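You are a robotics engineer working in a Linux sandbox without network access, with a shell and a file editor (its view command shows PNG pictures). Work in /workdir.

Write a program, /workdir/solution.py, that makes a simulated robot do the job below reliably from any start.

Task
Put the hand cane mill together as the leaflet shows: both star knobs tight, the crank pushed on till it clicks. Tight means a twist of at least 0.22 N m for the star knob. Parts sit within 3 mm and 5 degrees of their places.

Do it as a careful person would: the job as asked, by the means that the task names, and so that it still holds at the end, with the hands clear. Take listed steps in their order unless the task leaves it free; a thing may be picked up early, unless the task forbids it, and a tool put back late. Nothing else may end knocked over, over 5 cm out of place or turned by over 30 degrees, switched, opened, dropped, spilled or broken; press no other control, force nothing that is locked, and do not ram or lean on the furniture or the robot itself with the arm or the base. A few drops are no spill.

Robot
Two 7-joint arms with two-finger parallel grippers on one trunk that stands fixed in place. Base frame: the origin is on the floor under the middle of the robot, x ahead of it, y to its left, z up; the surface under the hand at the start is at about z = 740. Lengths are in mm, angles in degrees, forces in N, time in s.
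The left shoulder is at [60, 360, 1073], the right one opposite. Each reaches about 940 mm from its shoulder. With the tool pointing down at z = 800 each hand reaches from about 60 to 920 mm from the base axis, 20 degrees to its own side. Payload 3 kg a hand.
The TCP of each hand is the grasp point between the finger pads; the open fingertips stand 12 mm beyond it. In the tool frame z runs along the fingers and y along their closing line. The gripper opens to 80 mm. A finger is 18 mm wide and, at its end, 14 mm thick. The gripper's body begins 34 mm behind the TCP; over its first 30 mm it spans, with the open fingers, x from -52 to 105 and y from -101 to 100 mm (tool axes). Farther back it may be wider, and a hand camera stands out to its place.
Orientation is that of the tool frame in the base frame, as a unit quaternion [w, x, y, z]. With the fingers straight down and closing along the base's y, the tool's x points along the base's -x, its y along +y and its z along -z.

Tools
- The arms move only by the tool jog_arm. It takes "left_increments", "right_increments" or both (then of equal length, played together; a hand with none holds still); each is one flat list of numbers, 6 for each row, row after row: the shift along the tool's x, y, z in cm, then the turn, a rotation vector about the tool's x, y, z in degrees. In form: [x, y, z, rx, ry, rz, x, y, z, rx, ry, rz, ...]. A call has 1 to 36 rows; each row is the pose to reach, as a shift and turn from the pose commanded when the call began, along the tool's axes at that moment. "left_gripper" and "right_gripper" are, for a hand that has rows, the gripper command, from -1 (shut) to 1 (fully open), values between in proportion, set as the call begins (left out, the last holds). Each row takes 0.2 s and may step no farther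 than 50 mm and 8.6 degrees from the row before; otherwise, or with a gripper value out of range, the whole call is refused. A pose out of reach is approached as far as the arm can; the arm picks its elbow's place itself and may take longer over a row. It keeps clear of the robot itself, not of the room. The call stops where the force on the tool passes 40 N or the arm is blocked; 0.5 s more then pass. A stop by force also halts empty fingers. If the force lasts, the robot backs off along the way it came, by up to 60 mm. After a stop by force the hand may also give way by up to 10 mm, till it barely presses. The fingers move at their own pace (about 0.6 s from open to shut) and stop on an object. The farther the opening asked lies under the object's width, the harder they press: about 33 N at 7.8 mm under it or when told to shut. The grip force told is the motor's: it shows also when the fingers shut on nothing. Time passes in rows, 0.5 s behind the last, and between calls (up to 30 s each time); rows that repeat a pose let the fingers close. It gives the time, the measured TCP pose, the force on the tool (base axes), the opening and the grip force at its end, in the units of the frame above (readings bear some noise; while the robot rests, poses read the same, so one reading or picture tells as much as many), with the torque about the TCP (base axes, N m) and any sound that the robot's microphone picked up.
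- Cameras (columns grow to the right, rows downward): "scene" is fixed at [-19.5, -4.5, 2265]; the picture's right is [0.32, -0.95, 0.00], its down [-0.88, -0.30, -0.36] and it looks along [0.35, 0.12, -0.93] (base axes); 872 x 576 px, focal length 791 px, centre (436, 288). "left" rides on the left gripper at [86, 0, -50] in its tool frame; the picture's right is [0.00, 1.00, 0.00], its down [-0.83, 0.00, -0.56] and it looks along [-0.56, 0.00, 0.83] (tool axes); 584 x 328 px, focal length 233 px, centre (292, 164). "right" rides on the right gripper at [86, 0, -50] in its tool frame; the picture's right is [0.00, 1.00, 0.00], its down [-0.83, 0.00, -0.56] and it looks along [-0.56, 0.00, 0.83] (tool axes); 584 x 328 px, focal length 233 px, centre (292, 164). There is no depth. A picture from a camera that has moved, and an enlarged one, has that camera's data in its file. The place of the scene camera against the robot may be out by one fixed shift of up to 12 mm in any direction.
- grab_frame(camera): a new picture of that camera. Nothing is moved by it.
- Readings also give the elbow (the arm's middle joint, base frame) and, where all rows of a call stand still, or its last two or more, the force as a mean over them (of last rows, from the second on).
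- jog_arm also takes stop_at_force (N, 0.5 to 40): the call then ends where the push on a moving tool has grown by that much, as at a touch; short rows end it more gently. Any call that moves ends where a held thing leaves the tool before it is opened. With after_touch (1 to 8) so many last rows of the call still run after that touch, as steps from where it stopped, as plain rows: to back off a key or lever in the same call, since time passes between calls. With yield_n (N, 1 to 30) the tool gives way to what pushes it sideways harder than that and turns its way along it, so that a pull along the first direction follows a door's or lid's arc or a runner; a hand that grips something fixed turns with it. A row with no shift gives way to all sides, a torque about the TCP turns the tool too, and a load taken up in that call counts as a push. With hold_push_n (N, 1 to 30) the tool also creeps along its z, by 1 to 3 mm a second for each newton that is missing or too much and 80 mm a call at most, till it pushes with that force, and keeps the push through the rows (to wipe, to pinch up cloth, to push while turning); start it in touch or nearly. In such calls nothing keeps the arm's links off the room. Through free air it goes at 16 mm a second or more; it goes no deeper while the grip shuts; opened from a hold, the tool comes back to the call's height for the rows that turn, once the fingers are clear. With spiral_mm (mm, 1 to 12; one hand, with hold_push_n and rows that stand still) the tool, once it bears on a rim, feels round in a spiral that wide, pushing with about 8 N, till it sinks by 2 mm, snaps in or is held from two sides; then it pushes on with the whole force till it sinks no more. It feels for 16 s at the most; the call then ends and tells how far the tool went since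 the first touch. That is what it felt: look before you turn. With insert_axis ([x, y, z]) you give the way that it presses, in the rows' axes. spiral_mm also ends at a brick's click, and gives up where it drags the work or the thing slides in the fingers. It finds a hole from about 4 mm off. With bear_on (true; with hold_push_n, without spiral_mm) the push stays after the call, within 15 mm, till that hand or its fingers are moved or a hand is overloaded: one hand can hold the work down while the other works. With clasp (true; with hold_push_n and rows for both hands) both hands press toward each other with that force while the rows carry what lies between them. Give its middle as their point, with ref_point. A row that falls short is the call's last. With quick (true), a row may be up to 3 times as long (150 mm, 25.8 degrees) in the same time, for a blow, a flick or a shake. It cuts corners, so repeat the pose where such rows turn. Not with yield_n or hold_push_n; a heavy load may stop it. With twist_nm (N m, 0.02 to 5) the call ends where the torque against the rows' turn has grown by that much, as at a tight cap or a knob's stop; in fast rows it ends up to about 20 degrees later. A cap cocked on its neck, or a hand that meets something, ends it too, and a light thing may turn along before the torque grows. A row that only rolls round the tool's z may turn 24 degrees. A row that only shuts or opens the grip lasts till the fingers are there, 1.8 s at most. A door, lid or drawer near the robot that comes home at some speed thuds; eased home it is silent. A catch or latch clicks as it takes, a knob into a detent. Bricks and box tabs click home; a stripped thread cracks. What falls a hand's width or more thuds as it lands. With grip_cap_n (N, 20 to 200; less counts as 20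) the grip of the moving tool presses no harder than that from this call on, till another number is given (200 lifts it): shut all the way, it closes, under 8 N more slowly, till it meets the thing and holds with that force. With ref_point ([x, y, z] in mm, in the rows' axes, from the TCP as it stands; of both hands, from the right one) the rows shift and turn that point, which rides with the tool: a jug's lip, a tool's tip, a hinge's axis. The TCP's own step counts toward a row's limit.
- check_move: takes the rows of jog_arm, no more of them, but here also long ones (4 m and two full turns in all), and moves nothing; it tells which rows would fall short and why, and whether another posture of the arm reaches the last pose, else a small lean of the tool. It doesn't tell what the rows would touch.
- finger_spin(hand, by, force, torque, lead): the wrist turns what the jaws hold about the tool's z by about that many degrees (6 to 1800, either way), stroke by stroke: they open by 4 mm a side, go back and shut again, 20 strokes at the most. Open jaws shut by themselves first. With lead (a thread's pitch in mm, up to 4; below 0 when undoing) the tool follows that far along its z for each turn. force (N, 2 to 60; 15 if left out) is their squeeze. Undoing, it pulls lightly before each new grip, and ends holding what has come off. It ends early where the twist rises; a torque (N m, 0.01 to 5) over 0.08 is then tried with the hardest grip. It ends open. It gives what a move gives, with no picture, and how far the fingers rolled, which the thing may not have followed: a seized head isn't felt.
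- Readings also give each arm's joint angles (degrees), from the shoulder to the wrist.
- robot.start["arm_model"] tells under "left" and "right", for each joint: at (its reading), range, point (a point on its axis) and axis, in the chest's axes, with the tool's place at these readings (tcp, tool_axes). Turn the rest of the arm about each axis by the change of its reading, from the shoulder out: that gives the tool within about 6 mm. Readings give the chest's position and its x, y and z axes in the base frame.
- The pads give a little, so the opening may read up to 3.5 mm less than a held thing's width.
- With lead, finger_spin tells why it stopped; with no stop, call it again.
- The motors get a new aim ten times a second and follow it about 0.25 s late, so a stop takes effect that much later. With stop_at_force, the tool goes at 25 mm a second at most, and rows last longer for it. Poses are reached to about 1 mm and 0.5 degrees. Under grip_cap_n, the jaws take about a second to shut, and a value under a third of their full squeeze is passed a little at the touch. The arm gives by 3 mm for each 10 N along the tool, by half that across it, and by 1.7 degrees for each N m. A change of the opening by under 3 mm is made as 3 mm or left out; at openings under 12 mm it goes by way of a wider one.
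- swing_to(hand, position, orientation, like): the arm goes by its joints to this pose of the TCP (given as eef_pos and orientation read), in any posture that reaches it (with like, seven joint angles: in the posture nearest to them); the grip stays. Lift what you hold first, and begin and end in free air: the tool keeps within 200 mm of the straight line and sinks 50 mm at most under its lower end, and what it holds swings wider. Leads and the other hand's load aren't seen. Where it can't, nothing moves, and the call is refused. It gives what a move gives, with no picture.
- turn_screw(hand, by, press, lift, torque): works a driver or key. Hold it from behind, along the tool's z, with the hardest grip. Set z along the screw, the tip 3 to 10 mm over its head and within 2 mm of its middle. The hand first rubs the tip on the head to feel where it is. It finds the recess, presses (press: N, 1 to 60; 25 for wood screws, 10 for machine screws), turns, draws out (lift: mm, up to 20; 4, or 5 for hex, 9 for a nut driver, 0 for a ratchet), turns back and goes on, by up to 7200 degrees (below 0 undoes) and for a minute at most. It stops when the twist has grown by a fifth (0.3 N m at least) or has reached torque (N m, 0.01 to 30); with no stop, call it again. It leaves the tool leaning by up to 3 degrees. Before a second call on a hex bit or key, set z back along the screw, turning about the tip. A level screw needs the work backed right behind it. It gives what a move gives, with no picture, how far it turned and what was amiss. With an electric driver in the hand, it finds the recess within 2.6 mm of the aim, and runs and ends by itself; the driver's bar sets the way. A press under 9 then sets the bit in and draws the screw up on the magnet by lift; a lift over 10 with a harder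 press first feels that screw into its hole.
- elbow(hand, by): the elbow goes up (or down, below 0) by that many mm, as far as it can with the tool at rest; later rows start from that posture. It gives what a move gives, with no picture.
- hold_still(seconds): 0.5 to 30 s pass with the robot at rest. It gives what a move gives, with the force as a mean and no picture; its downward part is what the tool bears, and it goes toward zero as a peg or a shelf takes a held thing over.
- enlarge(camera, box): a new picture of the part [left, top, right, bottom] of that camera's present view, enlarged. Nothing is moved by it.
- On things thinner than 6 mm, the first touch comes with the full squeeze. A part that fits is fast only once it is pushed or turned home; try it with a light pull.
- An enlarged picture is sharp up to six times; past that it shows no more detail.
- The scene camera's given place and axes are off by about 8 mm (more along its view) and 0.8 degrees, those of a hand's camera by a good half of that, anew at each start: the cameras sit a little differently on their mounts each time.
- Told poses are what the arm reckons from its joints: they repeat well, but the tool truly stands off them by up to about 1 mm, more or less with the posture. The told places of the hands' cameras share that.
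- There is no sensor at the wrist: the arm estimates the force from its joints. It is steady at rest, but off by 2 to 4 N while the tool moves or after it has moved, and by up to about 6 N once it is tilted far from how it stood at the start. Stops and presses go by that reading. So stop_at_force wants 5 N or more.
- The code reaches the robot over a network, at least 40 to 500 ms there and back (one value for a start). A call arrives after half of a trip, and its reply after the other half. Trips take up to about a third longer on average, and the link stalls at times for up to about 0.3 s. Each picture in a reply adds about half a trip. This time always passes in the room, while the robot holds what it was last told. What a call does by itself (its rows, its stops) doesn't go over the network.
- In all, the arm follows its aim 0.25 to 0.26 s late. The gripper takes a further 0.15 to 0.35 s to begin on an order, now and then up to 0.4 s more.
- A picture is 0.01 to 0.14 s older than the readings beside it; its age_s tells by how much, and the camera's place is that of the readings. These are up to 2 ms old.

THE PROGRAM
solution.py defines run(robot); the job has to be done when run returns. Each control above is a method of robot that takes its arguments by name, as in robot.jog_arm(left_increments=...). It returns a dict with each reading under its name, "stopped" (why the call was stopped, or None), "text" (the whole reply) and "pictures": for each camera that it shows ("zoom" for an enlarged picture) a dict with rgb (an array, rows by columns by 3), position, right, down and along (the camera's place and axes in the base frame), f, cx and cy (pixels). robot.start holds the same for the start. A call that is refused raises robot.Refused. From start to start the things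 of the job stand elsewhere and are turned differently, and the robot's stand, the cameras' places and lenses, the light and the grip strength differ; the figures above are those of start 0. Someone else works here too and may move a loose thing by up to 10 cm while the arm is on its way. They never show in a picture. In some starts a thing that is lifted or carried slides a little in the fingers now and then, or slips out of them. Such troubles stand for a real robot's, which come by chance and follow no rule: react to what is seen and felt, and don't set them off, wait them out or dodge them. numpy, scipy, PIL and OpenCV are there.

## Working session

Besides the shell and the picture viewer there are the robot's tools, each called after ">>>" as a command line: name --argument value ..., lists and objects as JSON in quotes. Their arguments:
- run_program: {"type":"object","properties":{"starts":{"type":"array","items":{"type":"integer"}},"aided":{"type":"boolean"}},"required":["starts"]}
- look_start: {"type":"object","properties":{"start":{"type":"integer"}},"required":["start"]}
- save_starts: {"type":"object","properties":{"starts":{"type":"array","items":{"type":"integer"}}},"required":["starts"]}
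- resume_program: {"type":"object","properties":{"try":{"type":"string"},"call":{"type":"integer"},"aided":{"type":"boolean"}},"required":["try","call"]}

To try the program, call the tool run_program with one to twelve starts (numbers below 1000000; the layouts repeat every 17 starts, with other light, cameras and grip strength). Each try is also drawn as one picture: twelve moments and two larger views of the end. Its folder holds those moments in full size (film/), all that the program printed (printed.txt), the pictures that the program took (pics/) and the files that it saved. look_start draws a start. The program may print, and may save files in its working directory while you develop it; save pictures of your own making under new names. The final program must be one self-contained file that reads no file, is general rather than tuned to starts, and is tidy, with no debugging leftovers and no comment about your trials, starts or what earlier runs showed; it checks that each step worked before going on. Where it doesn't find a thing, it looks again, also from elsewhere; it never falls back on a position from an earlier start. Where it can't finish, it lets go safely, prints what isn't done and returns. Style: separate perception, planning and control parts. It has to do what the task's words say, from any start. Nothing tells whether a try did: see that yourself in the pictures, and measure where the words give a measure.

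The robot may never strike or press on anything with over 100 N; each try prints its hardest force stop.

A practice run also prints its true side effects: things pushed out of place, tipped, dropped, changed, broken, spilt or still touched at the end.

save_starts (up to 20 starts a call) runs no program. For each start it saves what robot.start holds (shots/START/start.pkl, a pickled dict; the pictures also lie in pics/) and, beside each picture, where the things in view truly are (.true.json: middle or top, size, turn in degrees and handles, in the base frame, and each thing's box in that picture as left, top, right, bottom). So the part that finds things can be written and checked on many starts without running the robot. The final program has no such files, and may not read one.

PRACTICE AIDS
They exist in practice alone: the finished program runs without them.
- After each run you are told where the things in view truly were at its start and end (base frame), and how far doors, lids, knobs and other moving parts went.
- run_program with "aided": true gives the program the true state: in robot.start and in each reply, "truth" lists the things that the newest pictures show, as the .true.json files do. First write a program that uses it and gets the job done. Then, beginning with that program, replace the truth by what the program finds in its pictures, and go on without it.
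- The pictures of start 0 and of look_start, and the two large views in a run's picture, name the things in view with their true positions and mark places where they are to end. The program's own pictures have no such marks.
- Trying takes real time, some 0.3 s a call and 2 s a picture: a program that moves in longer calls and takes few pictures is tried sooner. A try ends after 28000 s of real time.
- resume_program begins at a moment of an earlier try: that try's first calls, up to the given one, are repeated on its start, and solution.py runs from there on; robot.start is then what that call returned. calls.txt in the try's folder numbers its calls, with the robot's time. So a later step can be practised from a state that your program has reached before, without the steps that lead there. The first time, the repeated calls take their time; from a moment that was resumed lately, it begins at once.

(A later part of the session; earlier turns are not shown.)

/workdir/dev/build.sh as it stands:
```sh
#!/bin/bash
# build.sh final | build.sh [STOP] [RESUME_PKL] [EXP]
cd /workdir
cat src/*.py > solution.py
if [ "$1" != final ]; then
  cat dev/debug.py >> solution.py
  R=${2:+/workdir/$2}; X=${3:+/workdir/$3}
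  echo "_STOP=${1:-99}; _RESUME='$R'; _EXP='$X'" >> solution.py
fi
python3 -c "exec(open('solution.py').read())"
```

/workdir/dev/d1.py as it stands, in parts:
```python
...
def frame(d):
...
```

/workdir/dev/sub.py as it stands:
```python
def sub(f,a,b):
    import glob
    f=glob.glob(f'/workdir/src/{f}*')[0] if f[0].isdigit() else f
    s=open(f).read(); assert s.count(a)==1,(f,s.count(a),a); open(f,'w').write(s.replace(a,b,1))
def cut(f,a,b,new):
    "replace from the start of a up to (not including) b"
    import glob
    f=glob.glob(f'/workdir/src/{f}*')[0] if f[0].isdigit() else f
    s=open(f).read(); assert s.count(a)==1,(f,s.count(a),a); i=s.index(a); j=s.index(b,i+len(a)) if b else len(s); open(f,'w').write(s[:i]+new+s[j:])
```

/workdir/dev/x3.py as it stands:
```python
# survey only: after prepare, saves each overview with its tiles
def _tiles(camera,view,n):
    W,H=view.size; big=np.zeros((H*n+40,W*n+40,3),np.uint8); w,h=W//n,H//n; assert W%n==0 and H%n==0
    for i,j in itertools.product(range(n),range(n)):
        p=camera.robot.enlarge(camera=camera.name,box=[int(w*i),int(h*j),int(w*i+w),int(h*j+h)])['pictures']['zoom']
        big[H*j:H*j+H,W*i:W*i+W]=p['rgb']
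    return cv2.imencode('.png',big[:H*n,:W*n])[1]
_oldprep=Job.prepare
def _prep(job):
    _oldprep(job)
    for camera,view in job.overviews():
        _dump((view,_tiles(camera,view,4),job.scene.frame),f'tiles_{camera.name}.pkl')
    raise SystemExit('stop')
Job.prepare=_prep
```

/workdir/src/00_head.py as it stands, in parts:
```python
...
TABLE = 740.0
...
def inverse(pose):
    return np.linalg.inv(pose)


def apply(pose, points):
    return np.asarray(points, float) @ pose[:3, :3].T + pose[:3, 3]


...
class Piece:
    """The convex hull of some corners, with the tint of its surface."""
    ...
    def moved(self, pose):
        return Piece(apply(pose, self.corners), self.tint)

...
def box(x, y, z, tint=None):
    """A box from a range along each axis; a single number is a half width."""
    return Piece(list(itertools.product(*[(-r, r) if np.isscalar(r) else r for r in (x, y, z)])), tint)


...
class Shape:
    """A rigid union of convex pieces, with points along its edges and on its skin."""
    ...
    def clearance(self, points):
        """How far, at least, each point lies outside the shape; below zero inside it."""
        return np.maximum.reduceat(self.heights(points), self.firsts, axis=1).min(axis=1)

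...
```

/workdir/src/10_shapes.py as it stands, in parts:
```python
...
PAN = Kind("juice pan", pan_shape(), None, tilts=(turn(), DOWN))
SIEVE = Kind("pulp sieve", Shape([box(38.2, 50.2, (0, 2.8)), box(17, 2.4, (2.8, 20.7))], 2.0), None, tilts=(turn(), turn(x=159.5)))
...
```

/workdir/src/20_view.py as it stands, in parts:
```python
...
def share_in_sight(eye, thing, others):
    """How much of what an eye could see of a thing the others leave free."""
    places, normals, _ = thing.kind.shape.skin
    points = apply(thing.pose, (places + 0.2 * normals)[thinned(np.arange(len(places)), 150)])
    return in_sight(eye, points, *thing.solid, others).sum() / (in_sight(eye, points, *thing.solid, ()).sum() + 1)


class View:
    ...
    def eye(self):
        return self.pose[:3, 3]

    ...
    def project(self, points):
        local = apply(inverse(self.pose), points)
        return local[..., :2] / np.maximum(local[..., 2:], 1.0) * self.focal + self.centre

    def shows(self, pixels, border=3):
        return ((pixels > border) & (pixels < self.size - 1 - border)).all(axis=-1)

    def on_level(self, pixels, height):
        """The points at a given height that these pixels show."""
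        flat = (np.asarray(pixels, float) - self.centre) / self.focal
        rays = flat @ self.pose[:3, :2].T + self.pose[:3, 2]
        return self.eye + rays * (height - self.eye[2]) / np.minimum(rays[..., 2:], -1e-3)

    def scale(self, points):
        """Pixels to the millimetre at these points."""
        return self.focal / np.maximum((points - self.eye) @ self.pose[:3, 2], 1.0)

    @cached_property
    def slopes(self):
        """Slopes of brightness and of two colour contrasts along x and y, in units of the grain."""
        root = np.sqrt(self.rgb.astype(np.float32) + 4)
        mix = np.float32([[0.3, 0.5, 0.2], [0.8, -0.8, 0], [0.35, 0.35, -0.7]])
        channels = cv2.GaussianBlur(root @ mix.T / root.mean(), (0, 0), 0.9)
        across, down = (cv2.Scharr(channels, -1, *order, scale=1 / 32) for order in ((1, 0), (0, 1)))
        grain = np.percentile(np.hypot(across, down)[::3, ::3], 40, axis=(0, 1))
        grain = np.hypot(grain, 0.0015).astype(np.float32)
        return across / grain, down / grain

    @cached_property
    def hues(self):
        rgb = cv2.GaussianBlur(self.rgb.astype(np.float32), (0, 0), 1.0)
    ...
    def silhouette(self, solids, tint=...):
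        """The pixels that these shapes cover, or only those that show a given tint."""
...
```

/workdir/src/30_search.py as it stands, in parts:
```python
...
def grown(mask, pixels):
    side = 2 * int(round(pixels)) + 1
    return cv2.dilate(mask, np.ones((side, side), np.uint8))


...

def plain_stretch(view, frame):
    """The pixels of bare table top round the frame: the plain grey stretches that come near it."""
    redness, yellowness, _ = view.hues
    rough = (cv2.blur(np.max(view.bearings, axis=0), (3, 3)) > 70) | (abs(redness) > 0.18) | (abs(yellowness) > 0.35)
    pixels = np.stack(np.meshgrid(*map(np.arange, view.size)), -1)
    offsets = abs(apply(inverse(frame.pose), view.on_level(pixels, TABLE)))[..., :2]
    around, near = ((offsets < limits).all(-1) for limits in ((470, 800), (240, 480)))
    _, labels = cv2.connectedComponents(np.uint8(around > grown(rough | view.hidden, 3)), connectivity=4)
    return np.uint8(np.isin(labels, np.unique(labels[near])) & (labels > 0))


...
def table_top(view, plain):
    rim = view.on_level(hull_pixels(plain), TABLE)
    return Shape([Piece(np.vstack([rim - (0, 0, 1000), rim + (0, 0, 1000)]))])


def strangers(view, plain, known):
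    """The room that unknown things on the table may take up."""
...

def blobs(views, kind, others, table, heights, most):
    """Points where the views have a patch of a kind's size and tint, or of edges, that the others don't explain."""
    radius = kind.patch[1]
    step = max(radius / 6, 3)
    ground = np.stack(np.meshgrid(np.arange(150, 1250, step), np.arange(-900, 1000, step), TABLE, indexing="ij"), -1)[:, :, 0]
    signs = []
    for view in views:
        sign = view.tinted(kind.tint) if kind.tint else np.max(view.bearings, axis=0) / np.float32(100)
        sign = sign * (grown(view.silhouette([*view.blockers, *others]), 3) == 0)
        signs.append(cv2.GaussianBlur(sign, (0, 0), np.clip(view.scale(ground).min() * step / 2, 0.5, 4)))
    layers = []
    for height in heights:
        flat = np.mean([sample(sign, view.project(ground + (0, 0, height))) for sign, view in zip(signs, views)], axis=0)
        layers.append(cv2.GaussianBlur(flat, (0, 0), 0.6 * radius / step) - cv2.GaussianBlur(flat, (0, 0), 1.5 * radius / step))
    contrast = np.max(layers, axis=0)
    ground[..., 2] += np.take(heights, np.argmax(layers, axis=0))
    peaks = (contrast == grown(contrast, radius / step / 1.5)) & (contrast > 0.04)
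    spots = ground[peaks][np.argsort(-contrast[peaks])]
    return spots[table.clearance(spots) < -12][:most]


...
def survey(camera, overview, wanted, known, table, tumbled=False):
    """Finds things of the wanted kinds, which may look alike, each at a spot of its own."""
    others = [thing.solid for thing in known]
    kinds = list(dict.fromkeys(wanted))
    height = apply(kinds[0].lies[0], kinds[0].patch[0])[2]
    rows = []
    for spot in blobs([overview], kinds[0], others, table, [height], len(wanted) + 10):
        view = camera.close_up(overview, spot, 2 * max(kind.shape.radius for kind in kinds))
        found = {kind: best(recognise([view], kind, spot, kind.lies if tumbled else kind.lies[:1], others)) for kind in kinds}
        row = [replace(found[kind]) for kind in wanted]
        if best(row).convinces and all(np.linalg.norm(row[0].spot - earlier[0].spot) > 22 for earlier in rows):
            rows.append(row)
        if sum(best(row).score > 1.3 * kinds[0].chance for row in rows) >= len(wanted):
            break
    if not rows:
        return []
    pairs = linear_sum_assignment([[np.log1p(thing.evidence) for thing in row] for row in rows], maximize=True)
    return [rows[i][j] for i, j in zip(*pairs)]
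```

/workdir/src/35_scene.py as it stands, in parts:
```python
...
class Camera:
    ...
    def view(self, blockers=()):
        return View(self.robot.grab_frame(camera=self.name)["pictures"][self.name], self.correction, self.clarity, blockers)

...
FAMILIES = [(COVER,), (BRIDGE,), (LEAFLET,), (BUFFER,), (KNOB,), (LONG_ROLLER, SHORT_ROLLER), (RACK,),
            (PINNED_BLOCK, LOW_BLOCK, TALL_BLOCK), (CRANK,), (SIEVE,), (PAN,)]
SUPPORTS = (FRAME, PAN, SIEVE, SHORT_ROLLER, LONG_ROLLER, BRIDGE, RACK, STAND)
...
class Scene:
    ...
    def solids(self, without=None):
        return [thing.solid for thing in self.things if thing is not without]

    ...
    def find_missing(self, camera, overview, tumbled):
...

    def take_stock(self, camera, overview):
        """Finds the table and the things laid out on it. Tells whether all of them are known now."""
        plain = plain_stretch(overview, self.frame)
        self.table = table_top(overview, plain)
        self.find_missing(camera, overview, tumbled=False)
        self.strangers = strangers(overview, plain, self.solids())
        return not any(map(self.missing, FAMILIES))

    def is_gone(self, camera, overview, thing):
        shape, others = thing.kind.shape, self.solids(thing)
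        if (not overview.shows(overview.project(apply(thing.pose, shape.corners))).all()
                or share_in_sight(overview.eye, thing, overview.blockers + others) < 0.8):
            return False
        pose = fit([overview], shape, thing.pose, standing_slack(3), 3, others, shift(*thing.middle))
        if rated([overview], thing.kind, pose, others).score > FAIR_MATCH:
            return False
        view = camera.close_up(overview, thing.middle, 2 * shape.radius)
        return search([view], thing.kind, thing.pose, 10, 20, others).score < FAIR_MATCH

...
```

```bash
cd /workdir && grep -h "^stock" runs/02[57]_start*/log.txt runs/030_start*/log.txt | sed 's/strangers.*//' | cut -c1-200; grep -h "^inspect pulp\|^inspect juice" runs/02[457]_start*/log.txt | awk '{printf "%s:%s ", $2,$3}'
```

```text
stock fram44 gear45 brid62 leaf73 rubb73 rubb74 star60 star60 shor43 long35 roll50 low 63 tall61 pinn54 tall64 low 62 pinn60 cran61 pulp63 juic65 brid0 
stock fram60 gear70 brid77 leaf62 rubb80 rubb79 star72 star69 shor57 long42 roll57 low 59 pinn63 low 67 tall70 pinn67 tall62 cran62 pulp66 juic67 brid0 
stock fram41 gear40 brid58 leaf68 rubb75 rubb74 star59 star70 shor32 long32 roll41 tall65 pinn64 tall62 low 67 low 67 pinn68 cran66 pulp55 juic61 brid0 
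stock fram58 gear76 brid80 leaf51 rubb71 rubb74 star73 star74 shor43 long39 roll60 tall65 tall76 pinn66 low 64 pinn71 low 65 cran62 pulp63 juic58 brid0 
stock fram51 gear56 brid77 rubb71 rubb77 star67 star87 shor29 long26 roll52 pinn63 tall63 low 62 tall68 low 63 pinn67 cran55 pulp62 juic64 brid0 
stock fram42 gear40 brid58 leaf68 rubb74 rubb69 star65 star76 shor46 long35 roll53 tall67 tall61 pinn61 low 64 low 60 pinn62 cran56 pulp66 juic56 brid0 
stock fram51 gear68 brid78 leaf71 rubb77 rubb75 star79 star63 shor55 long45 roll52 tall77 tall60 pinn71 low 72 low 71 pinn69 cran55 pulp70 juic76 brid0 
stock fram36 gear58 brid50 leaf64 rubb67 rubb59 star61 star60 shor46 long36 roll47 tall53 low 49 tall62 low 60 pinn62 pinn61 cran55 pulp61 juic62 brid0 
stock fram37 gear52 brid55 leaf71 rubb71 rubb72 star56 star44 long38 shor42 roll37 tall49 tall56 pinn59 low 58 pinn59 low 55 cran53 pulp50 juic57 brid0 
stock fram63 gear76 brid70 leaf70 rubb72 rubb78 star66 star60 shor48 long43 roll56 tall66 tall75 pinn71 low 73 pinn75 low 75 cran66 pulp79 juic74 brid0 
stock fram60 gear64 brid78 leaf60 rubb76 rubb78 star68 star60 shor42 long37 roll57 tall67 pinn64 tall72 low 63 pinn69 low 62 cran68 pulp63 juic54 brid0 
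stock fram42 gear56 brid59 leaf69 rubb62 rubb68 star76 star63 long32 shor45 roll47 tall58 low 61 tall55 pinn61 pinn72 low 58 cran52 pulp57 juic66 brid0 
stock fram40 gear57 brid55 leaf74 rubb68 rubb64 star41 star70 shor39 long40 roll48 tall60 tall59 pinn57 pinn62 low 56 low 57 cran56 pulp58 juic64 brid0 
stock fram63 gear83 brid78 leaf42 rubb76 rubb68 star64 star61 long45 shor53 roll52 pinn63 low 73 tall67 low 62 tall71 pinn71 cran68 pulp63 juic60 brid0 
stock fram44 gear41 brid65 leaf62 rubb72 rubb72 star62 star56 shor54 long50 roll53 pinn60 low 63 tall68 tall56 low 59 pinn56 cran54 pulp57 juic63 brid0 
stock fram66 gear72 brid81 leaf71 rubb76 rubb63 star68 star77 shor55 long60 roll49 tall65 tall71 low 69 low 69 pinn64 pinn71 cran61 pulp70 juic66 brid0 
stock fram49 gear43 brid59 leaf67 rubb81 rubb71 star70 star64 long47 shor52 roll46 pinn61 tall62 pinn68 tall51 low 65 low 57 cran58 pulp72 juic71 brid0 
stock fram45 gear67 brid74 leaf69 rubb74 rubb72 star64 star61 shor54 long38 roll51 low 62 pinn53 tall64 tall58 low 59 pinn58 cran73 pulp59 juic71 brid0 
stock  
stock  
stock  
stock fram60 gear33 brid80 leaf69 rubb78 rubb79 star68 star63 long22 shor30 roll39 pinn58 low 33 tall64 low 35 tall62 pinn70 cran48 pulp69 juic64 brid0 
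stock fram40 gear42 brid47 leaf58 rubb71 rubb79 star72 star70 shor46 long43 roll40 tall73 low 74 tall71 pinn73 pinn74 low 64 cran66 pulp60 juic73 brid0 
stock fram52 gear73 brid77 leaf55 rubb73 rubb70 star68 star70 long43 shor46 roll57 tall63 low 64 low 67 tall67 pinn62 pinn65 cran63 pulp66 juic64 brid0 
stock fram44 gear55 brid74 rubb73 rubb73 star68 star53 shor36 long29 roll62 tall58 tall64 pinn55 low 62 pinn66 low 57 cran55 pulp62 juic61 brid0 
stock  
stock  
stock  
stock fram57 leaf37 rubb74 rubb81 star71 star69 shor32 long26 roll43 low 64 pinn69 low 62 pinn53 cran47 pulp64 juic44 
stock fram45 gear73 brid71 leaf65 rubb69 rubb60 star47 star52 shor50 long38 roll47 low 50 low 50 pinn55 pinn55 tall57 cran53 pulp57 juic53 brid0 
juice:0.58 pulp:s juice:0.60 pulp:s pulp:s pulp:s juice:0.49 pulp:s juice:0.53 pulp:s juice:0.54 pulp:s juice:0.56 pulp:s pulp:s juice:0.55 pulp:s pulp:s juice:0.53 pulp:s juice:0.58 pulp:s juice:0.54 pulp:s juice:0.52 pulp:s juice:0.57 pulp:s pulp:s juice:0.54 pulp:s juice:0.55 pulp:s pulp:s juice:0.60 pulp:s juice:0.47 pulp:s juice:0.55 pulp:s pulp:s juice:0.07 juice:0.59 pulp:s juice:0.61 pulp:s juice:0.52 pulp:s juice:0.58 pulp:s juice:0.57 pulp:s juice:0.60 juice:0.57 pulp:s pulp:s juice:0.54 pulp:s juice:0.58 pulp:s 
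```

```bash
cd /workdir && cat > dev/t.py <<'E'
from sub import *
cut('35','    def take_stock(self','    def is_gone','''    def take_stock(self, camera, overview):
        """Finds the table and those things on it that have not been seen clearly. Tells whether all have now."""
        def is_faint(thing):
            return thing.loose and thing.score < 1.4 * thing.kind.chance

        plain = plain_stretch(overview, self.frame)
        self.table = table_top(overview, plain)
        self.things = list(itertools.filterfalse(is_faint, self.things))
        self.find_missing(camera, overview, tumbled=False)
        self.strangers = strangers(overview, plain, self.solids())
        return not any(map(self.missing, FAMILIES)) and not any(map(is_faint, self.things))

''')
sub('35','(SIEVE,), (PAN,)]','(SIEVE, PAN)]')
E
dev/py dev/t.py; dev/py dev/s2.py 035_18; bash dev/build.sh 99 "" dev/x3.py
```

```text
035_18 left missing ['low be'] ['juice  0.36 [13 6 -0] 2', 'pulp s 0.35 [263 -346 0] -59'] err 4.8 zooms 28 10s table [241 -585] [1003 693] []
035_18 right missing [] ['juice  0.44 [7 -11 -0] 0'] err 2.0 zooms 22 8s table [244 -569] [1003 695] [('[884 -429]', 112), ('[848 513]', 123)]
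```

>>> run_program --starts '[22,25,0,19,24,30]'

```text
start 22: the program ran to its end; ended at 126 s after 105 calls; force stops 0; side effects: none; picture: runs/036_start22/film.png
truly, at the start (base frame, mm): juice pan middle [407.0, 314.0, 752.0], turned 125.0 degrees; pulp sieve middle [537.0, 515.0, 750.0], turned 32.0 degrees; low bearing block middle [528.0, -3.0, 749.0], turned -8.0 degrees; tall bearing block middle [675.0, -38.0, 764.0], turned 178.0 degrees; pinned bearing block middle [710.0, 65.0, 755.0], turned 165.0 degrees; rubber buffer middle [631.0, 29.0, 748.0], turned 145.0 degrees; low bearing block middle [604.0, -65.0, 749.0], turned 88.0 degrees; tall bearing block middle [867.0, -307.0, 764.0], turned 164.0 degrees; pinned bearing block middle [452.0, 177.0, 755.0], turned 9.0 degrees; rubber buffer middle [456.0, -191.0, 748.0], turned -116.0 degrees; short roller middle [694.0, 396.0, 776.0], turned 21.0 degrees; long roller middle [777.0, 413.0, 776.0], turned 21.0 degrees; bridge plate middle [794.0, 143.0, 759.0], turned -73.0 degrees; gear cover middle [721.0, 572.0, 811.0], turned -115.0 degrees; star knob middle [844.0, -8.0, 754.0], turned 26.0 degrees; star knob middle [480.0, -253.0, 754.0], turned -118.0 degrees
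truly, at the end (base frame, mm): juice pan middle [407.0, 314.0, 752.0], turned 125.0 degrees; pulp sieve middle [537.0, 515.0, 750.0], turned 32.0 degrees; low bearing block middle [528.0, -3.0, 749.0], turned -8.0 degrees; tall bearing block middle [675.0, -38.0, 764.0], turned 178.0 degrees; pinned bearing block middle [710.0, 65.0, 755.0], turned 165.0 degrees; rubber buffer middle [631.0, 29.0, 748.0], turned 145.0 degrees; low bearing block middle [604.0, -65.0, 749.0], turned 88.0 degrees; tall bearing block middle [867.0, -307.0, 764.0], turned 164.0 degrees; pinned bearing block middle [452.0, 177.0, 755.0], turned 9.0 degrees; rubber buffer middle [456.0, -191.0, 748.0], turned -116.0 degrees; short roller middle [694.0, 396.0, 776.0], turned 21.0 degrees; long roller middle [777.0, 413.0, 776.0], turned 21.0 degrees; bridge plate middle [794.0, 143.0, 759.0], turned -73.0 degrees; gear cover middle [721.0, 572.0, 811.0], turned -115.0 degrees; star knob middle [844.0, -8.0, 754.0], turned 26.0 degrees; star knob middle [480.0, -253.0, 754.0], turned -118.0 degrees
Not fitted: juice pan, pulp sieve, low bearing block, low bearing block, short roller, tall bearing block, tall bearing block, long roller, pinned bearing block, pinned bearing block, rubber buffer, rubber buffer, bridge plate, star knob, star knob, gear cover, crank.
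EXC SystemExit('stop')
filled 0 cpu 14 wall 119 rss 205

start 25: the program ran to its end; ended at 120 s after 116 calls; force stops 0; side effects: none; picture: runs/036_start25/film.png
truly, at the start (base frame, mm): juice pan middle [526.0, 415.0, 752.0], turned 153.0 degrees; pulp sieve middle [606.0, 627.0, 750.0], turned -25.0 degrees; low bearing block middle [618.0, -42.0, 749.0], turned -173.0 degrees; tall bearing block middle [752.0, 224.0, 764.0], turned 156.0 degrees; pinned bearing block middle [503.0, 51.0, 755.0], turned -136.0 degrees; rubber buffer middle [596.0, -122.0, 748.0], turned -9.0 degrees; low bearing block middle [648.0, 38.0, 749.0], turned 19.0 degrees; tall bearing block middle [391.0, -95.0, 764.0], turned 46.0 degrees; pinned bearing block middle [435.0, 277.0, 755.0], turned -105.0 degrees; rubber buffer middle [342.0, 7.0, 748.0], turned -42.0 degrees; short roller middle [651.0, 454.0, 776.0], turned 6.0 degrees; long roller middle [736.0, 450.0, 776.0], turned 6.0 degrees; bridge plate middle [759.0, 112.0, 759.0], turned -101.0 degrees; gear cover middle [791.0, 638.0, 811.0], turned 158.0 degrees; star knob middle [564.0, 88.0, 754.0], turned 168.0 degrees; star knob middle [703.0, -61.0, 754.0], turned 99.0 degrees
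truly, at the end (base frame, mm): juice pan middle [526.0, 415.0, 752.0], turned 153.0 degrees; pulp sieve middle [606.0, 627.0, 750.0], turned -25.0 degrees; low bearing block middle [618.0, -42.0, 749.0], turned -173.0 degrees; tall bearing block middle [752.0, 224.0, 764.0], turned 156.0 degrees; pinned bearing block middle [503.0, 51.0, 755.0], turned -136.0 degrees; rubber buffer middle [596.0, -122.0, 748.0], turned -9.0 degrees; low bearing block middle [648.0, 38.0, 749.0], turned 19.0 degrees; tall bearing block middle [391.0, -95.0, 764.0], turned 46.0 degrees; pinned bearing block middle [435.0, 277.0, 755.0], turned -105.0 degrees; rubber buffer middle [342.0, 7.0, 748.0], turned -42.0 degrees; short roller middle [651.0, 454.0, 776.0], turned 6.0 degrees; long roller middle [736.0, 450.0, 776.0], turned 6.0 degrees; bridge plate middle [759.0, 112.0, 759.0], turned -101.0 degrees; gear cover middle [791.0, 638.0, 811.0], turned 158.0 degrees; star knob middle [564.0, 88.0, 754.0], turned 168.0 degrees; star knob middle [703.0, -61.0, 754.0], turned 99.0 degrees
Not fitted: juice pan, pulp sieve, low bearing block, low bearing block, short roller, tall bearing block, tall bearing block, long roller, pinned bearing block, pinned bearing block, rubber buffer, rubber buffer, bridge plate, star knob, star knob, gear cover, crank.
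EXC SystemExit('stop')
filled 0 cpu 17 wall 125 rss 209

start 0: the program ran to its end; ended at 110 s after 108 calls; force stops 0; side effects: none; picture: runs/036_start0/film.png
truly, at the start (base frame, mm): juice pan middle [355.0, 92.0, 752.0], turned -100.0 degrees; pulp sieve middle [699.0, 691.0, 750.0], turned 119.0 degrees; low bearing block middle [416.0, 286.0, 749.0], turned -148.0 degrees; tall bearing block middle [520.0, 62.0, 764.0], turned -121.0 degrees; pinned bearing block middle [437.0, -145.0, 755.0], turned -140.0 degrees; rubber buffer middle [770.0, -267.0, 748.0], turned 6.0 degrees; low bearing block middle [690.0, -298.0, 749.0], turned 11.0 degrees; tall bearing block middle [511.0, -70.0, 764.0], turned -82.0 degrees; pinned bearing block middle [672.0, 2.0, 755.0], turned -128.0 degrees; rubber buffer middle [711.0, -63.0, 748.0], turned -178.0 degrees; short roller middle [658.0, 440.0, 776.0], turned 11.0 degrees; long roller middle [743.0, 443.0, 776.0], turned 11.0 degrees; bridge plate middle [709.0, 127.0, 759.0], turned -102.0 degrees; gear cover middle [389.0, 418.0, 811.0], turned 13.0 degrees; star knob middle [542.0, -226.0, 754.0], turned 87.0 degrees; star knob middle [594.0, 35.0, 754.0], turned -92.0 degrees
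truly, at the end (base frame, mm): juice pan middle [355.0, 92.0, 752.0], turned -100.0 degrees; pulp sieve middle [699.0, 691.0, 750.0], turned 119.0 degrees; low bearing block middle [416.0, 286.0, 749.0], turned -148.0 degrees; tall bearing block middle [520.0, 62.0, 764.0], turned -121.0 degrees; pinned bearing block middle [437.0, -145.0, 755.0], turned -140.0 degrees; rubber buffer middle [770.0, -267.0, 748.0], turned 6.0 degrees; low bearing block middle [690.0, -298.0, 749.0], turned 11.0 degrees; tall bearing block middle [511.0, -70.0, 764.0], turned -82.0 degrees; pinned bearing block middle [672.0, 2.0, 755.0], turned -128.0 degrees; rubber buffer middle [711.0, -63.0, 748.0], turned -178.0 degrees; short roller middle [658.0, 440.0, 776.0], turned 11.0 degrees; long roller middle [743.0, 443.0, 776.0], turned 11.0 degrees; bridge plate middle [709.0, 127.0, 759.0], turned -102.0 degrees; gear cover middle [389.0, 418.0, 811.0], turned 13.0 degrees; star knob middle [542.0, -226.0, 754.0], turned 87.0 degrees; star knob middle [594.0, 35.0, 754.0], turned -92.0 degrees
Not fitted: juice pan, pulp sieve, low bearing block, low bearing block, short roller, tall bearing block, tall bearing block, long roller, pinned bearing block, pinned bearing block, rubber buffer, rubber buffer, bridge plate, star knob, star knob, gear cover, crank.
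EXC SystemExit('stop')
filled 0 cpu 16 wall 118 rss 204

start 19: the program ran to its end; ended at 155 s after 108 calls; force stops 0; side effects: none; picture: runs/036_start19/film.png
truly, at the start (base frame, mm): juice pan middle [449.0, 291.0, 752.0], turned -43.0 degrees; pulp sieve middle [651.0, 596.0, 750.0], turned -52.0 degrees; low bearing block middle [603.0, -355.0, 749.0], turned 16.0 degrees; tall bearing block middle [651.0, -267.0, 764.0], turned 83.0 degrees; pinned bearing block middle [822.0, -10.0, 755.0], turned -27.0 degrees; rubber buffer middle [659.0, -16.0, 748.0], turned -142.0 degrees; low bearing block middle [650.0, 30.0, 749.0], turned -103.0 degrees; tall bearing block middle [898.0, -185.0, 764.0], turned 166.0 degrees; pinned bearing block middle [498.0, -24.0, 755.0], turned -165.0 degrees; rubber buffer middle [730.0, -140.0, 748.0], turned 179.0 degrees; short roller middle [726.0, 360.0, 776.0], turned 4.0 degrees; long roller middle [811.0, 354.0, 776.0], turned 4.0 degrees; bridge plate middle [796.0, 120.0, 759.0], turned -70.0 degrees; gear cover middle [861.0, 562.0, 811.0], turned -56.0 degrees; star knob middle [690.0, -78.0, 754.0], turned -124.0 degrees; star knob middle [385.0, -149.0, 754.0], turned 118.0 degrees
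truly, at the end (base frame, mm): juice pan middle [449.0, 291.0, 752.0], turned -43.0 degrees; pulp sieve middle [651.0, 596.0, 750.0], turned -52.0 degrees; low bearing block middle [603.0, -355.0, 749.0], turned 16.0 degrees; tall bearing block middle [651.0, -267.0, 764.0], turned 83.0 degrees; pinned bearing block middle [822.0, -10.0, 755.0], turned -27.0 degrees; rubber buffer middle [659.0, -16.0, 748.0], turned -142.0 degrees; low bearing block middle [650.0, 30.0, 749.0], turned -103.0 degrees; tall bearing block middle [898.0, -185.0, 764.0], turned 166.0 degrees; pinned bearing block middle [498.0, -24.0, 755.0], turned -165.0 degrees; rubber buffer middle [730.0, -140.0, 748.0], turned 179.0 degrees; short roller middle [726.0, 360.0, 776.0], turned 4.0 degrees; long roller middle [811.0, 354.0, 776.0], turned 4.0 degrees; bridge plate middle [796.0, 120.0, 759.0], turned -70.0 degrees; gear cover middle [861.0, 562.0, 811.0], turned -56.0 degrees; star knob middle [690.0, -78.0, 754.0], turned -124.0 degrees; star knob middle [385.0, -149.0, 754.0], turned 118.0 degrees
Not fitted: juice pan, pulp sieve, low bearing block, low bearing block, short roller, tall bearing block, tall bearing block, long roller, pinned bearing block, pinned bearing block, rubber buffer, rubber buffer, bridge plate, star knob, star knob, gear cover, crank.
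EXC SystemExit('stop')
filled 0 cpu 13 wall 127 rss 161

start 24: the program ran to its end; ended at 118 s after 95 calls; force stops 0; side effects: none; picture: runs/036_start24/film.png
truly, at the start (base frame, mm): juice pan middle [439.0, 226.0, 752.0], turned 17.0 degrees; pulp sieve middle [685.0, 520.0, 750.0], turned -71.0 degrees; low bearing block middle [505.0, -106.0, 749.0], turned 118.0 degrees; tall bearing block middle [634.0, -236.0, 764.0], turned 61.0 degrees; pinned bearing block middle [535.0, -452.0, 755.0], turned -138.0 degrees; rubber buffer middle [803.0, -204.0, 748.0], turned 17.0 degrees; low bearing block middle [773.0, -128.0, 749.0], turned -68.0 degrees; tall bearing block middle [625.0, -120.0, 764.0], turned -142.0 degrees; pinned bearing block middle [800.0, 49.0, 755.0], turned 168.0 degrees; rubber buffer middle [498.0, -183.0, 748.0], turned -122.0 degrees; short roller middle [639.0, 290.0, 776.0], turned 6.0 degrees; long roller middle [724.0, 285.0, 776.0], turned 6.0 degrees; bridge plate middle [739.0, -3.0, 759.0], turned -88.0 degrees; gear cover middle [697.0, 119.0, 811.0], turned -14.0 degrees; star knob middle [664.0, -53.0, 754.0], turned -121.0 degrees; star knob middle [487.0, -307.0, 754.0], turned 146.0 degrees
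truly, at the end (base frame, mm): juice pan middle [439.0, 226.0, 752.0], turned 17.0 degrees; pulp sieve middle [685.0, 520.0, 750.0], turned -71.0 degrees; low bearing block middle [505.0, -106.0, 749.0], turned 118.0 degrees; tall bearing block middle [634.0, -236.0, 764.0], turned 61.0 degrees; pinned bearing block middle [535.0, -452.0, 755.0], turned -138.0 degrees; rubber buffer middle [803.0, -204.0, 748.0], turned 17.0 degrees; low bearing block middle [773.0, -128.0, 749.0], turned -68.0 degrees; tall bearing block middle [625.0, -120.0, 764.0], turned -142.0 degrees; pinned bearing block middle [800.0, 49.0, 755.0], turned 168.0 degrees; rubber buffer middle [498.0, -183.0, 748.0], turned -122.0 degrees; short roller middle [639.0, 290.0, 776.0], turned 6.0 degrees; long roller middle [724.0, 285.0, 776.0], turned 6.0 degrees; bridge plate middle [739.0, -3.0, 759.0], turned -88.0 degrees; gear cover middle [697.0, 119.0, 811.0], turned -14.0 degrees; star knob middle [664.0, -53.0, 754.0], turned -121.0 degrees; star knob middle [487.0, -307.0, 754.0], turned 146.0 degrees
Not fitted: juice pan, pulp sieve, low bearing block, low bearing block, short roller, tall bearing block, tall bearing block, long roller, pinned bearing block, pinned bearing block, rubber buffer, rubber buffer, bridge plate, star knob, star knob, gear cover, crank.
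EXC SystemExit('stop')
filled 0 cpu 13 wall 107 rss 160

start 30: the program ran to its end; ended at 142 s after 104 calls; force stops 0; side effects: none; picture: runs/036_start30/film.png
truly, at the start (base frame, mm): juice pan middle [414.0, 269.0, 752.0], turned -110.0 degrees; pulp sieve middle [524.0, 557.0, 750.0], turned -109.0 degrees; low bearing block middle [407.0, -380.0, 749.0], turned 155.0 degrees; tall bearing block middle [508.0, -319.0, 764.0], turned 133.0 degrees; pinned bearing block middle [710.0, -60.0, 755.0], turned -171.0 degrees; rubber buffer middle [773.0, -371.0, 748.0], turned -1.0 degrees; low bearing block middle [619.0, -66.0, 749.0], turned -69.0 degrees; tall bearing block middle [416.0, -295.0, 764.0], turned -125.0 degrees; pinned bearing block middle [352.0, 65.0, 755.0], turned -173.0 degrees; rubber buffer middle [472.0, -380.0, 748.0], turned -83.0 degrees; short roller middle [627.0, 377.0, 776.0], turned 17.0 degrees; long roller middle [711.0, 389.0, 776.0], turned 17.0 degrees; bridge plate middle [688.0, 101.0, 759.0], turned -78.0 degrees; gear cover middle [642.0, 560.0, 811.0], turned -5.0 degrees; star knob middle [389.0, -102.0, 754.0], turned -178.0 degrees; star knob middle [775.0, -299.0, 754.0], turned -74.0 degrees
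truly, at the end (base frame, mm): juice pan middle [414.0, 269.0, 752.0], turned -110.0 degrees; pulp sieve middle [524.0, 557.0, 750.0], turned -109.0 degrees; low bearing block middle [407.0, -380.0, 749.0], turned 155.0 degrees; tall bearing block middle [508.0, -319.0, 764.0], turned 133.0 degrees; pinned bearing block middle [710.0, -60.0, 755.0], turned -171.0 degrees; rubber buffer middle [773.0, -371.0, 748.0], turned -1.0 degrees; low bearing block middle [619.0, -66.0, 749.0], turned -69.0 degrees; tall bearing block middle [416.0, -295.0, 764.0], turned -125.0 degrees; pinned bearing block middle [352.0, 65.0, 755.0], turned -173.0 degrees; rubber buffer middle [472.0, -380.0, 748.0], turned -83.0 degrees; short roller middle [627.0, 377.0, 776.0], turned 17.0 degrees; long roller middle [711.0, 389.0, 776.0], turned 17.0 degrees; bridge plate middle [688.0, 101.0, 759.0], turned -78.0 degrees; gear cover middle [642.0, 560.0, 811.0], turned -5.0 degrees; star knob middle [389.0, -102.0, 754.0], turned -178.0 degrees; star knob middle [775.0, -299.0, 754.0], turned -74.0 degrees
Not fitted: juice pan, pulp sieve, low bearing block, low bearing block, short roller, tall bearing block, tall bearing block, long roller, pinned bearing block, pinned bearing block, rubber buffer, rubber buffer, bridge plate, star knob, star knob, gear cover, crank.
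EXC SystemExit('stop')
filled 0 cpu 13 wall 122 rss 161
```

```bash
cd /workdir && grep "^stock\|^align\|^calib\|SETBACK\|REFUSED" runs/036_start*/log.txt | sed 's/runs.036_start//; s/.log.txt//' | cut -c1-250; sed -i 's/(SIEVE, PAN)\]/(PAN, SIEVE)]/' src/35_scene.py; dev/py dev/s2.py 035_18 036_0 036_22 036_25 036_19 036_24 036_30 | sed "s/'//g"
```

```text
0:calib [1.46 0.81 -5.37 -0.29 0.34 -0.00] frame [549.81 203.96 739.49 0.00 0.00 -3.18] score 0.43 <1>
0:calib [2.92 0.33 6.55 -0.25 0.62 0.14] frame [549.81 203.81 739.28 -0.00 0.01 -3.10] score 0.63 <2>
0:align True [-1.47 2.42 -15.77 0.29 -0.27 -0.49]
0:stock scene <3> fram44 gear51 brid82 leaf52 rubb76 rubb74 star67 star65 shor44 long42 roll59 low 69 tall67 pinn60 tall70 low 68 pinn64 cran69 pulp62 juic42 brid0 strangers [('[906 657]', 125), ('[890 -351]', 139)]
19:calib [-2.06 -2.14 5.70 -0.35 0.12 0.41] frame [613.97 169.47 739.47 -0.00 -0.00 -2.83] score 0.61 <1>
19:calib [3.10 9.01 -1.79 0.18 0.14 0.14] frame [614.02 169.43 739.27 -0.01 -0.00 -2.86] score 0.62 <2>
19:stock left <3> fram50 gear83 brid54 leaf66 rubb78 rubb77 star64 long32 shor41 roll52 tall59 tall65 pinn55 low 71 low 67 pinn64 cran50 pulp53 juic56 brid0 strangers []
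19:stock right <4> fram50 gear83 brid54 leaf66 rubb78 rubb77 star64 long32 shor41 roll52 tall59 tall65 low 71 low 67 pinn64 cran50 pulp53 juic56 brid0 star73 strangers []
22:calib [2.73 -7.04 3.19 0.56 -0.42 -0.38] frame [621.57 179.46 739.45 -0.00 0.01 4.09] score 0.53 <1>
22:calib [-1.03 2.20 5.40 0.25 0.31 -0.04] frame [621.97 179.40 739.35 -0.01 0.01 4.09] score 0.61 <2>
22:align True [5.05 10.86 -14.90 -0.17 0.90 0.17]
22:stock scene <3> fram44 gear65 brid77 leaf42 rubb74 rubb74 star71 star55 shor37 long31 roll59 tall68 tall65 pinn61 low 65 pinn71 low 60 cran60 pulp65 juic43 brid0 strangers [('[935 677]', 126), ('[1024 -322]', 137)]
24:calib [0.72 3.81 -0.91 0.21 -0.04 -0.08] frame [577.14 50.78 739.50 -0.01 0.00 1.99] score 0.58 <1>
24:calib [-1.77 2.30 -3.42 0.06 0.06 0.08] frame [577.28 51.00 739.39 -0.01 0.00 2.10] score 0.56 <2>
24:stock left <3> fram47 gear55 brid55 leaf50 rubb76 rubb77 star75 star67 shor45 long33 roll59 tall68 tall71 pinn58 low 57 pinn63 low 62 cran53 juic44 pulp46 brid0 strangers []
25:calib [1.41 0.54 -8.34 0.42 -0.04 0.15] frame [591.42 192.86 739.70 0.00 0.01 1.58] score 0.61 <1>
25:calib [-5.46 4.59 -1.10 0.22 -0.24 -0.01] frame [591.48 193.98 739.24 0.01 0.02 1.53] score 0.66 <2>
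25:align True [-1.92 10.23 -24.30 -0.39 -0.13 0.01]
25:stock scene <3> fram44 gear75 brid77 leaf58 rubb71 rubb60 star52 star57 shor48 long41 roll46 tall45 low 55 low 55 pinn61 pinn57 tall68 cran56 pulp63 juic39 brid0 strangers [('[931 653]', 125), ('[977 -331]', 137)]
25:stock left <4> fram44 gear75 brid77 leaf58 rubb71 rubb60 star52 star57 shor48 long41 roll46 pinn61 pinn57 tall68 cran56 pulp63 brid0 tall64 low 64 low 59 juic57 strangers []
30:calib [2.09 -1.28 -3.04 -0.16 0.22 0.31] frame [548.88 87.23 739.57 -0.00 0.00 -3.75] score 0.65 <1>
30:calib [4.32 4.33 -3.01 0.09 -0.43 -0.11] frame [549.17 87.36 739.53 -0.01 0.00 -3.72] score 0.60 <2>
30:stock left <3> fram48 gear73 brid59 leaf55 rubb78 rubb79 star60 star76 long40 shor45 roll51 tall60 tall63 low 63 pinn62 low 64 pinn72 cran64 juic50 pulp56 brid0 strangers [('[292 356]', 85)]
035_18 left missing [low be] [pulp s 0.30 [275 -359 0] 31] err 4.8 zooms 28 10s table [241 -585] [1003 693] []
035_18 right missing [] [] err 2.0 zooms 21 7s table [244 -569] [1003 695] [([884 -429], 112), ([848 513], 123)]
036_0 scene missing [] [gear c 0.52 [-2 1 1] -179] err 3.5 zooms 20 10s table [206 -478] [1040 829] [([909 655], 127), ([891 -351], 138)]
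036_0 left missing [leafle] [] err 3.9 zooms 26 9s table [234 -512] [981 828] [([858 192], 278)]
036_0 right missing [long r, low be] [gear c 0.89 [0 -2 1] -180, pinned 0.47 [1 -1 -0] 1] err 3.8 zooms 28 12s table [240 -464] [1042 819] [([896 610], 134), ([871 -345], 109), ([278 131], 84)]
036_22 scene missing [] [] err 3.0 zooms 19 9s table [270 -499] [1121 822] [([935 677], 126), ([1024 -323], 137)]
036_22 left missing [] [long r 0.44 [-76 -29 -0] -1, short  0.37 [83 31 -0] -2] err 4.4 zooms 21 8s table [278 -496] [1122 814] []
036_22 right missing [long r, juice ] [gear c 0.75 [1 3 1] -179, pinned 0.43 [1 1 -0] -1] err 4.0 zooms 45 19s table [267 -477] [1122 806] []
036_25 scene missing [] [tall b 0.44 [-1 1 0] 1] err 5.0 zooms 19 10s table [264 -473] [1078 816] [([927 658], 124), ([977 -331], 137)]
036_25 left missing [rubber, tall b] [] err 3.1 zooms 23 8s table [266 -464] [1073 803] []
036_25 right missing [pinned] [gear c 0.75 [0 9 1] 0] err 5.4 zooms 20 7s table [260 -457] [1071 812] [([951 -325], 113)]
036_19 left missing [] [long r 0.39 [7 -1 -0] 1] err 3.7 zooms 28 8s table [272 -491] [1101 793] []
036_19 right missing [pinned, juice ] [low be 0.47 [2 -1 -0] 1] err 5.0 zooms 31 12s table [270 -496] [1101 792] [([933 -377], 113)]
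036_24 left missing [] [] err 4.4 zooms 22 9s table [242 -607] [1064 672] []
036_24 right missing [] [pinned 0.46 [3 -2 -0] 0, juice  0.28 [237 307 -0] 2, pulp s 0.34 [5 -486 0] 73] err 5.9 zooms 35 13s table [244 -606] [1064 667] []
036_30 left missing [star k] [] err 4.7 zooms 29 9s table [236 -583] [1042 684] [([862 -416], 135), ([281 361], 78), ([272 27], 83)]
036_30 right missing [rubber, low be, tall b] [gear c 0.42 [6 22 1] -179, long r 0.25 [3 -2 -0] -0, juice  0.29 [120 307 -0] -89, pulp s 0.37 [-117 -667 0] -71] err 3.1 zooms 40 16s table [240 -583] [1008 728] []
```

```bash
cd /workdir && cat > dev/t.py <<'E'
from sub import *
cut('30','def plain_stretch(view, frame):','def blobs','''def bare_table(view, frame):
    """The pixels of bare table top round the frame: the plain grey stretches that come near it."""
    redness, yellowness, _ = view.hues
    rough = (cv2.blur(np.max(view.bearings, axis=0), (3, 3)) > 70) | (abs(redness) > 0.18) | (abs(yellowness) > 0.35)
    offsets = abs(apply(inverse(frame.pose), view.ground))[..., :2]
    around, near = ((offsets < limits).all(-1) for limits in ((470, 800), (240, 480)))
    _, labels = cv2.connectedComponents(np.uint8(around > grown(rough | view.hidden, 3)), connectivity=4)
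    return np.isin(labels, np.unique(labels[near])) & (labels > 0)


def table_top(view, frame, bare):
    """The space over and under the table, which stands square with the frame."""
    x, y, _ = apply(inverse(frame.pose), view.ground[bare]).T
    return Shape([box((x.min(), x.max()), (y.min(), y.max()), 1000).moved(frame.pose)])


def strangers(view, table, bare, known):
    """The room that unknown things on the table may take up."""
    explained = grown(np.uint8(bare), 3) | grown(view.silhouette(known), 8) | grown(view.hidden, 14)
    rest = (table.clearance(view.ground.reshape(-1, 3)) < 0).reshape(bare.shape) > explained
    least = np.ones([int(38 * view.scale(table.middle))] * 2, np.uint8)
    count, labels = cv2.connectedComponents(cv2.morphologyEx(np.uint8(rest), cv2.MORPH_OPEN, least))
    outlines = [cv2.convexHull(cv2.findNonZero(np.uint8(labels == label)))[:, 0] for label in range(1, count)]
    return [(Shape([Piece(np.vstack([view.on_level(outline, TABLE + z) for z in (0, 120)]))], 6.0), np.eye(4))
            for outline in outlines]


''')
sub('20','''    def scale(self, points):''','''    @cached_property
    def ground(self):
        """The point at the table's height that each pixel shows."""
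        return self.on_level(np.stack(np.meshgrid(*map(np.arange, self.size)), -1), TABLE)

    def scale(self, points):''')
sub('30','return [rows[i][j] for i, j in zip(*pairs)]','return [rows[i][j] for i, j in zip(*pairs) if rows[i][j].convinces]')
cut('35','        def is_faint(thing):','    def is_gone','''        def is_faint(thing):
            return thing.loose and thing.score < thing.kind.chance + 0.1

        bare = bare_table(overview, self.frame)
        self.table = table_top(overview, self.frame, bare)
        self.things = [thing for thing in self.things if not (is_faint(thing) and self.is_in_view(overview, thing))]
        self.find_missing(camera, overview, tumbled=False)
        self.strangers = strangers(overview, self.table, bare, self.solids())
        return not any(map(self.missing, FAMILIES)) and not any(map(is_faint, self.things))

    def is_in_view(self, overview, thing):
        return (overview.shows(overview.project(apply(thing.pose, thing.kind.shape.corners))).all()
                and share_in_sight(overview.eye, thing, overview.blockers + self.solids(thing)) > 0.8)

''')
sub('35','''        if (not overview.shows(overview.project(apply(thing.pose, shape.corners))).all()
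                or share_in_sight(overview.eye, thing, overview.blockers + others) < 0.8):
''','''        if not self.is_in_view(overview, thing):
''')
E
dev/py dev/t.py; dev/py dev/s2.py 036_0 036_22 036_19 036_24 036_30 | sed "s/'//g"
```

```text
036_0 scene missing [] [gear c 0.52 [-2 1 1] -179] err 3.5 zooms 21 10s table [193 -483] [1052 834] [([929 668], 174), ([891 -353], 140)]
036_0 left missing [] [juice  0.45 [22 -588 -0] 7, pulp s 0.60 [-350 -599 0] -40] err 2.8 zooms 22 8s table [181 -519] [1039 835] [([883 619], 231), ([886 -364], 182), ([691 666], 109), ([586 -415], 171), ([281 -398], 108)]
036_0 right missing [long r, low be] [gear c 0.89 [0 -2 1] -180, pinned 0.47 [1 -1 -0] 1] err 3.8 zooms 28 11s table [192 -471] [1053 844] [([934 644], 197), ([890 -362], 153), ([280 135], 88)]
036_22 scene missing [] [] err 3.0 zooms 19 9s table [254 -502] [1138 831] [([944 699], 171), ([1029 -330], 150)]
036_22 left missing [] [long r 0.44 [-76 -29 -0] -1, short  0.37 [83 31 -0] -2] err 4.4 zooms 22 9s table [263 -499] [1138 824] [([1024 -314], 177), ([943 691], 170)]
036_22 right missing [long r, juice ] [gear c 0.75 [1 3 1] -179, pinned 0.43 [1 1 -0] -1] err 4.0 zooms 46 18s table [260 -488] [1137 838] [([1019 -330], 161), ([939 668], 202)]
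036_19 left missing [star k] [long r 0.39 [7 -1 -0] 1] err 3.7 zooms 30 8s table [268 -515] [1114 795] [([1001 636], 166), ([952 -375], 179)]
036_19 right missing [pinned, juice ] [low be 0.47 [2 -1 -0] 1] err 5.0 zooms 31 10s table [266 -503] [1114 804] [([1000 610], 193), ([952 -393], 158), ([788 -16], 83)]
036_24 left missing [] [] err 4.4 zooms 25 9s table [225 -621] [1071 678] [([964 -451], 184), ([915 555], 167)]
036_24 right missing [juice ] [pinned 0.46 [3 -2 -0] 0, pulp s 0.34 [5 -486 0] 73] err 5.9 zooms 36 13s table [226 -611] [1071 680] [([965 -472], 160), ([916 533], 183), ([675 473], 125)]
036_30 left missing [star k] [] err 4.7 zooms 30 9s table [178 -601] [1058 717] [([932 551], 169), ([884 -454], 179), ([564 629], 101), ([293 362], 86)]
036_30 right missing [rubber, low be, tall b, juice ] [gear c 0.42 [6 22 1] -179, long r 0.25 [3 -2 -0] -0] err 3.1 zooms 43 15s table [183 -593] [1059 730] [([939 543], 181), ([887 -477], 157)]
```

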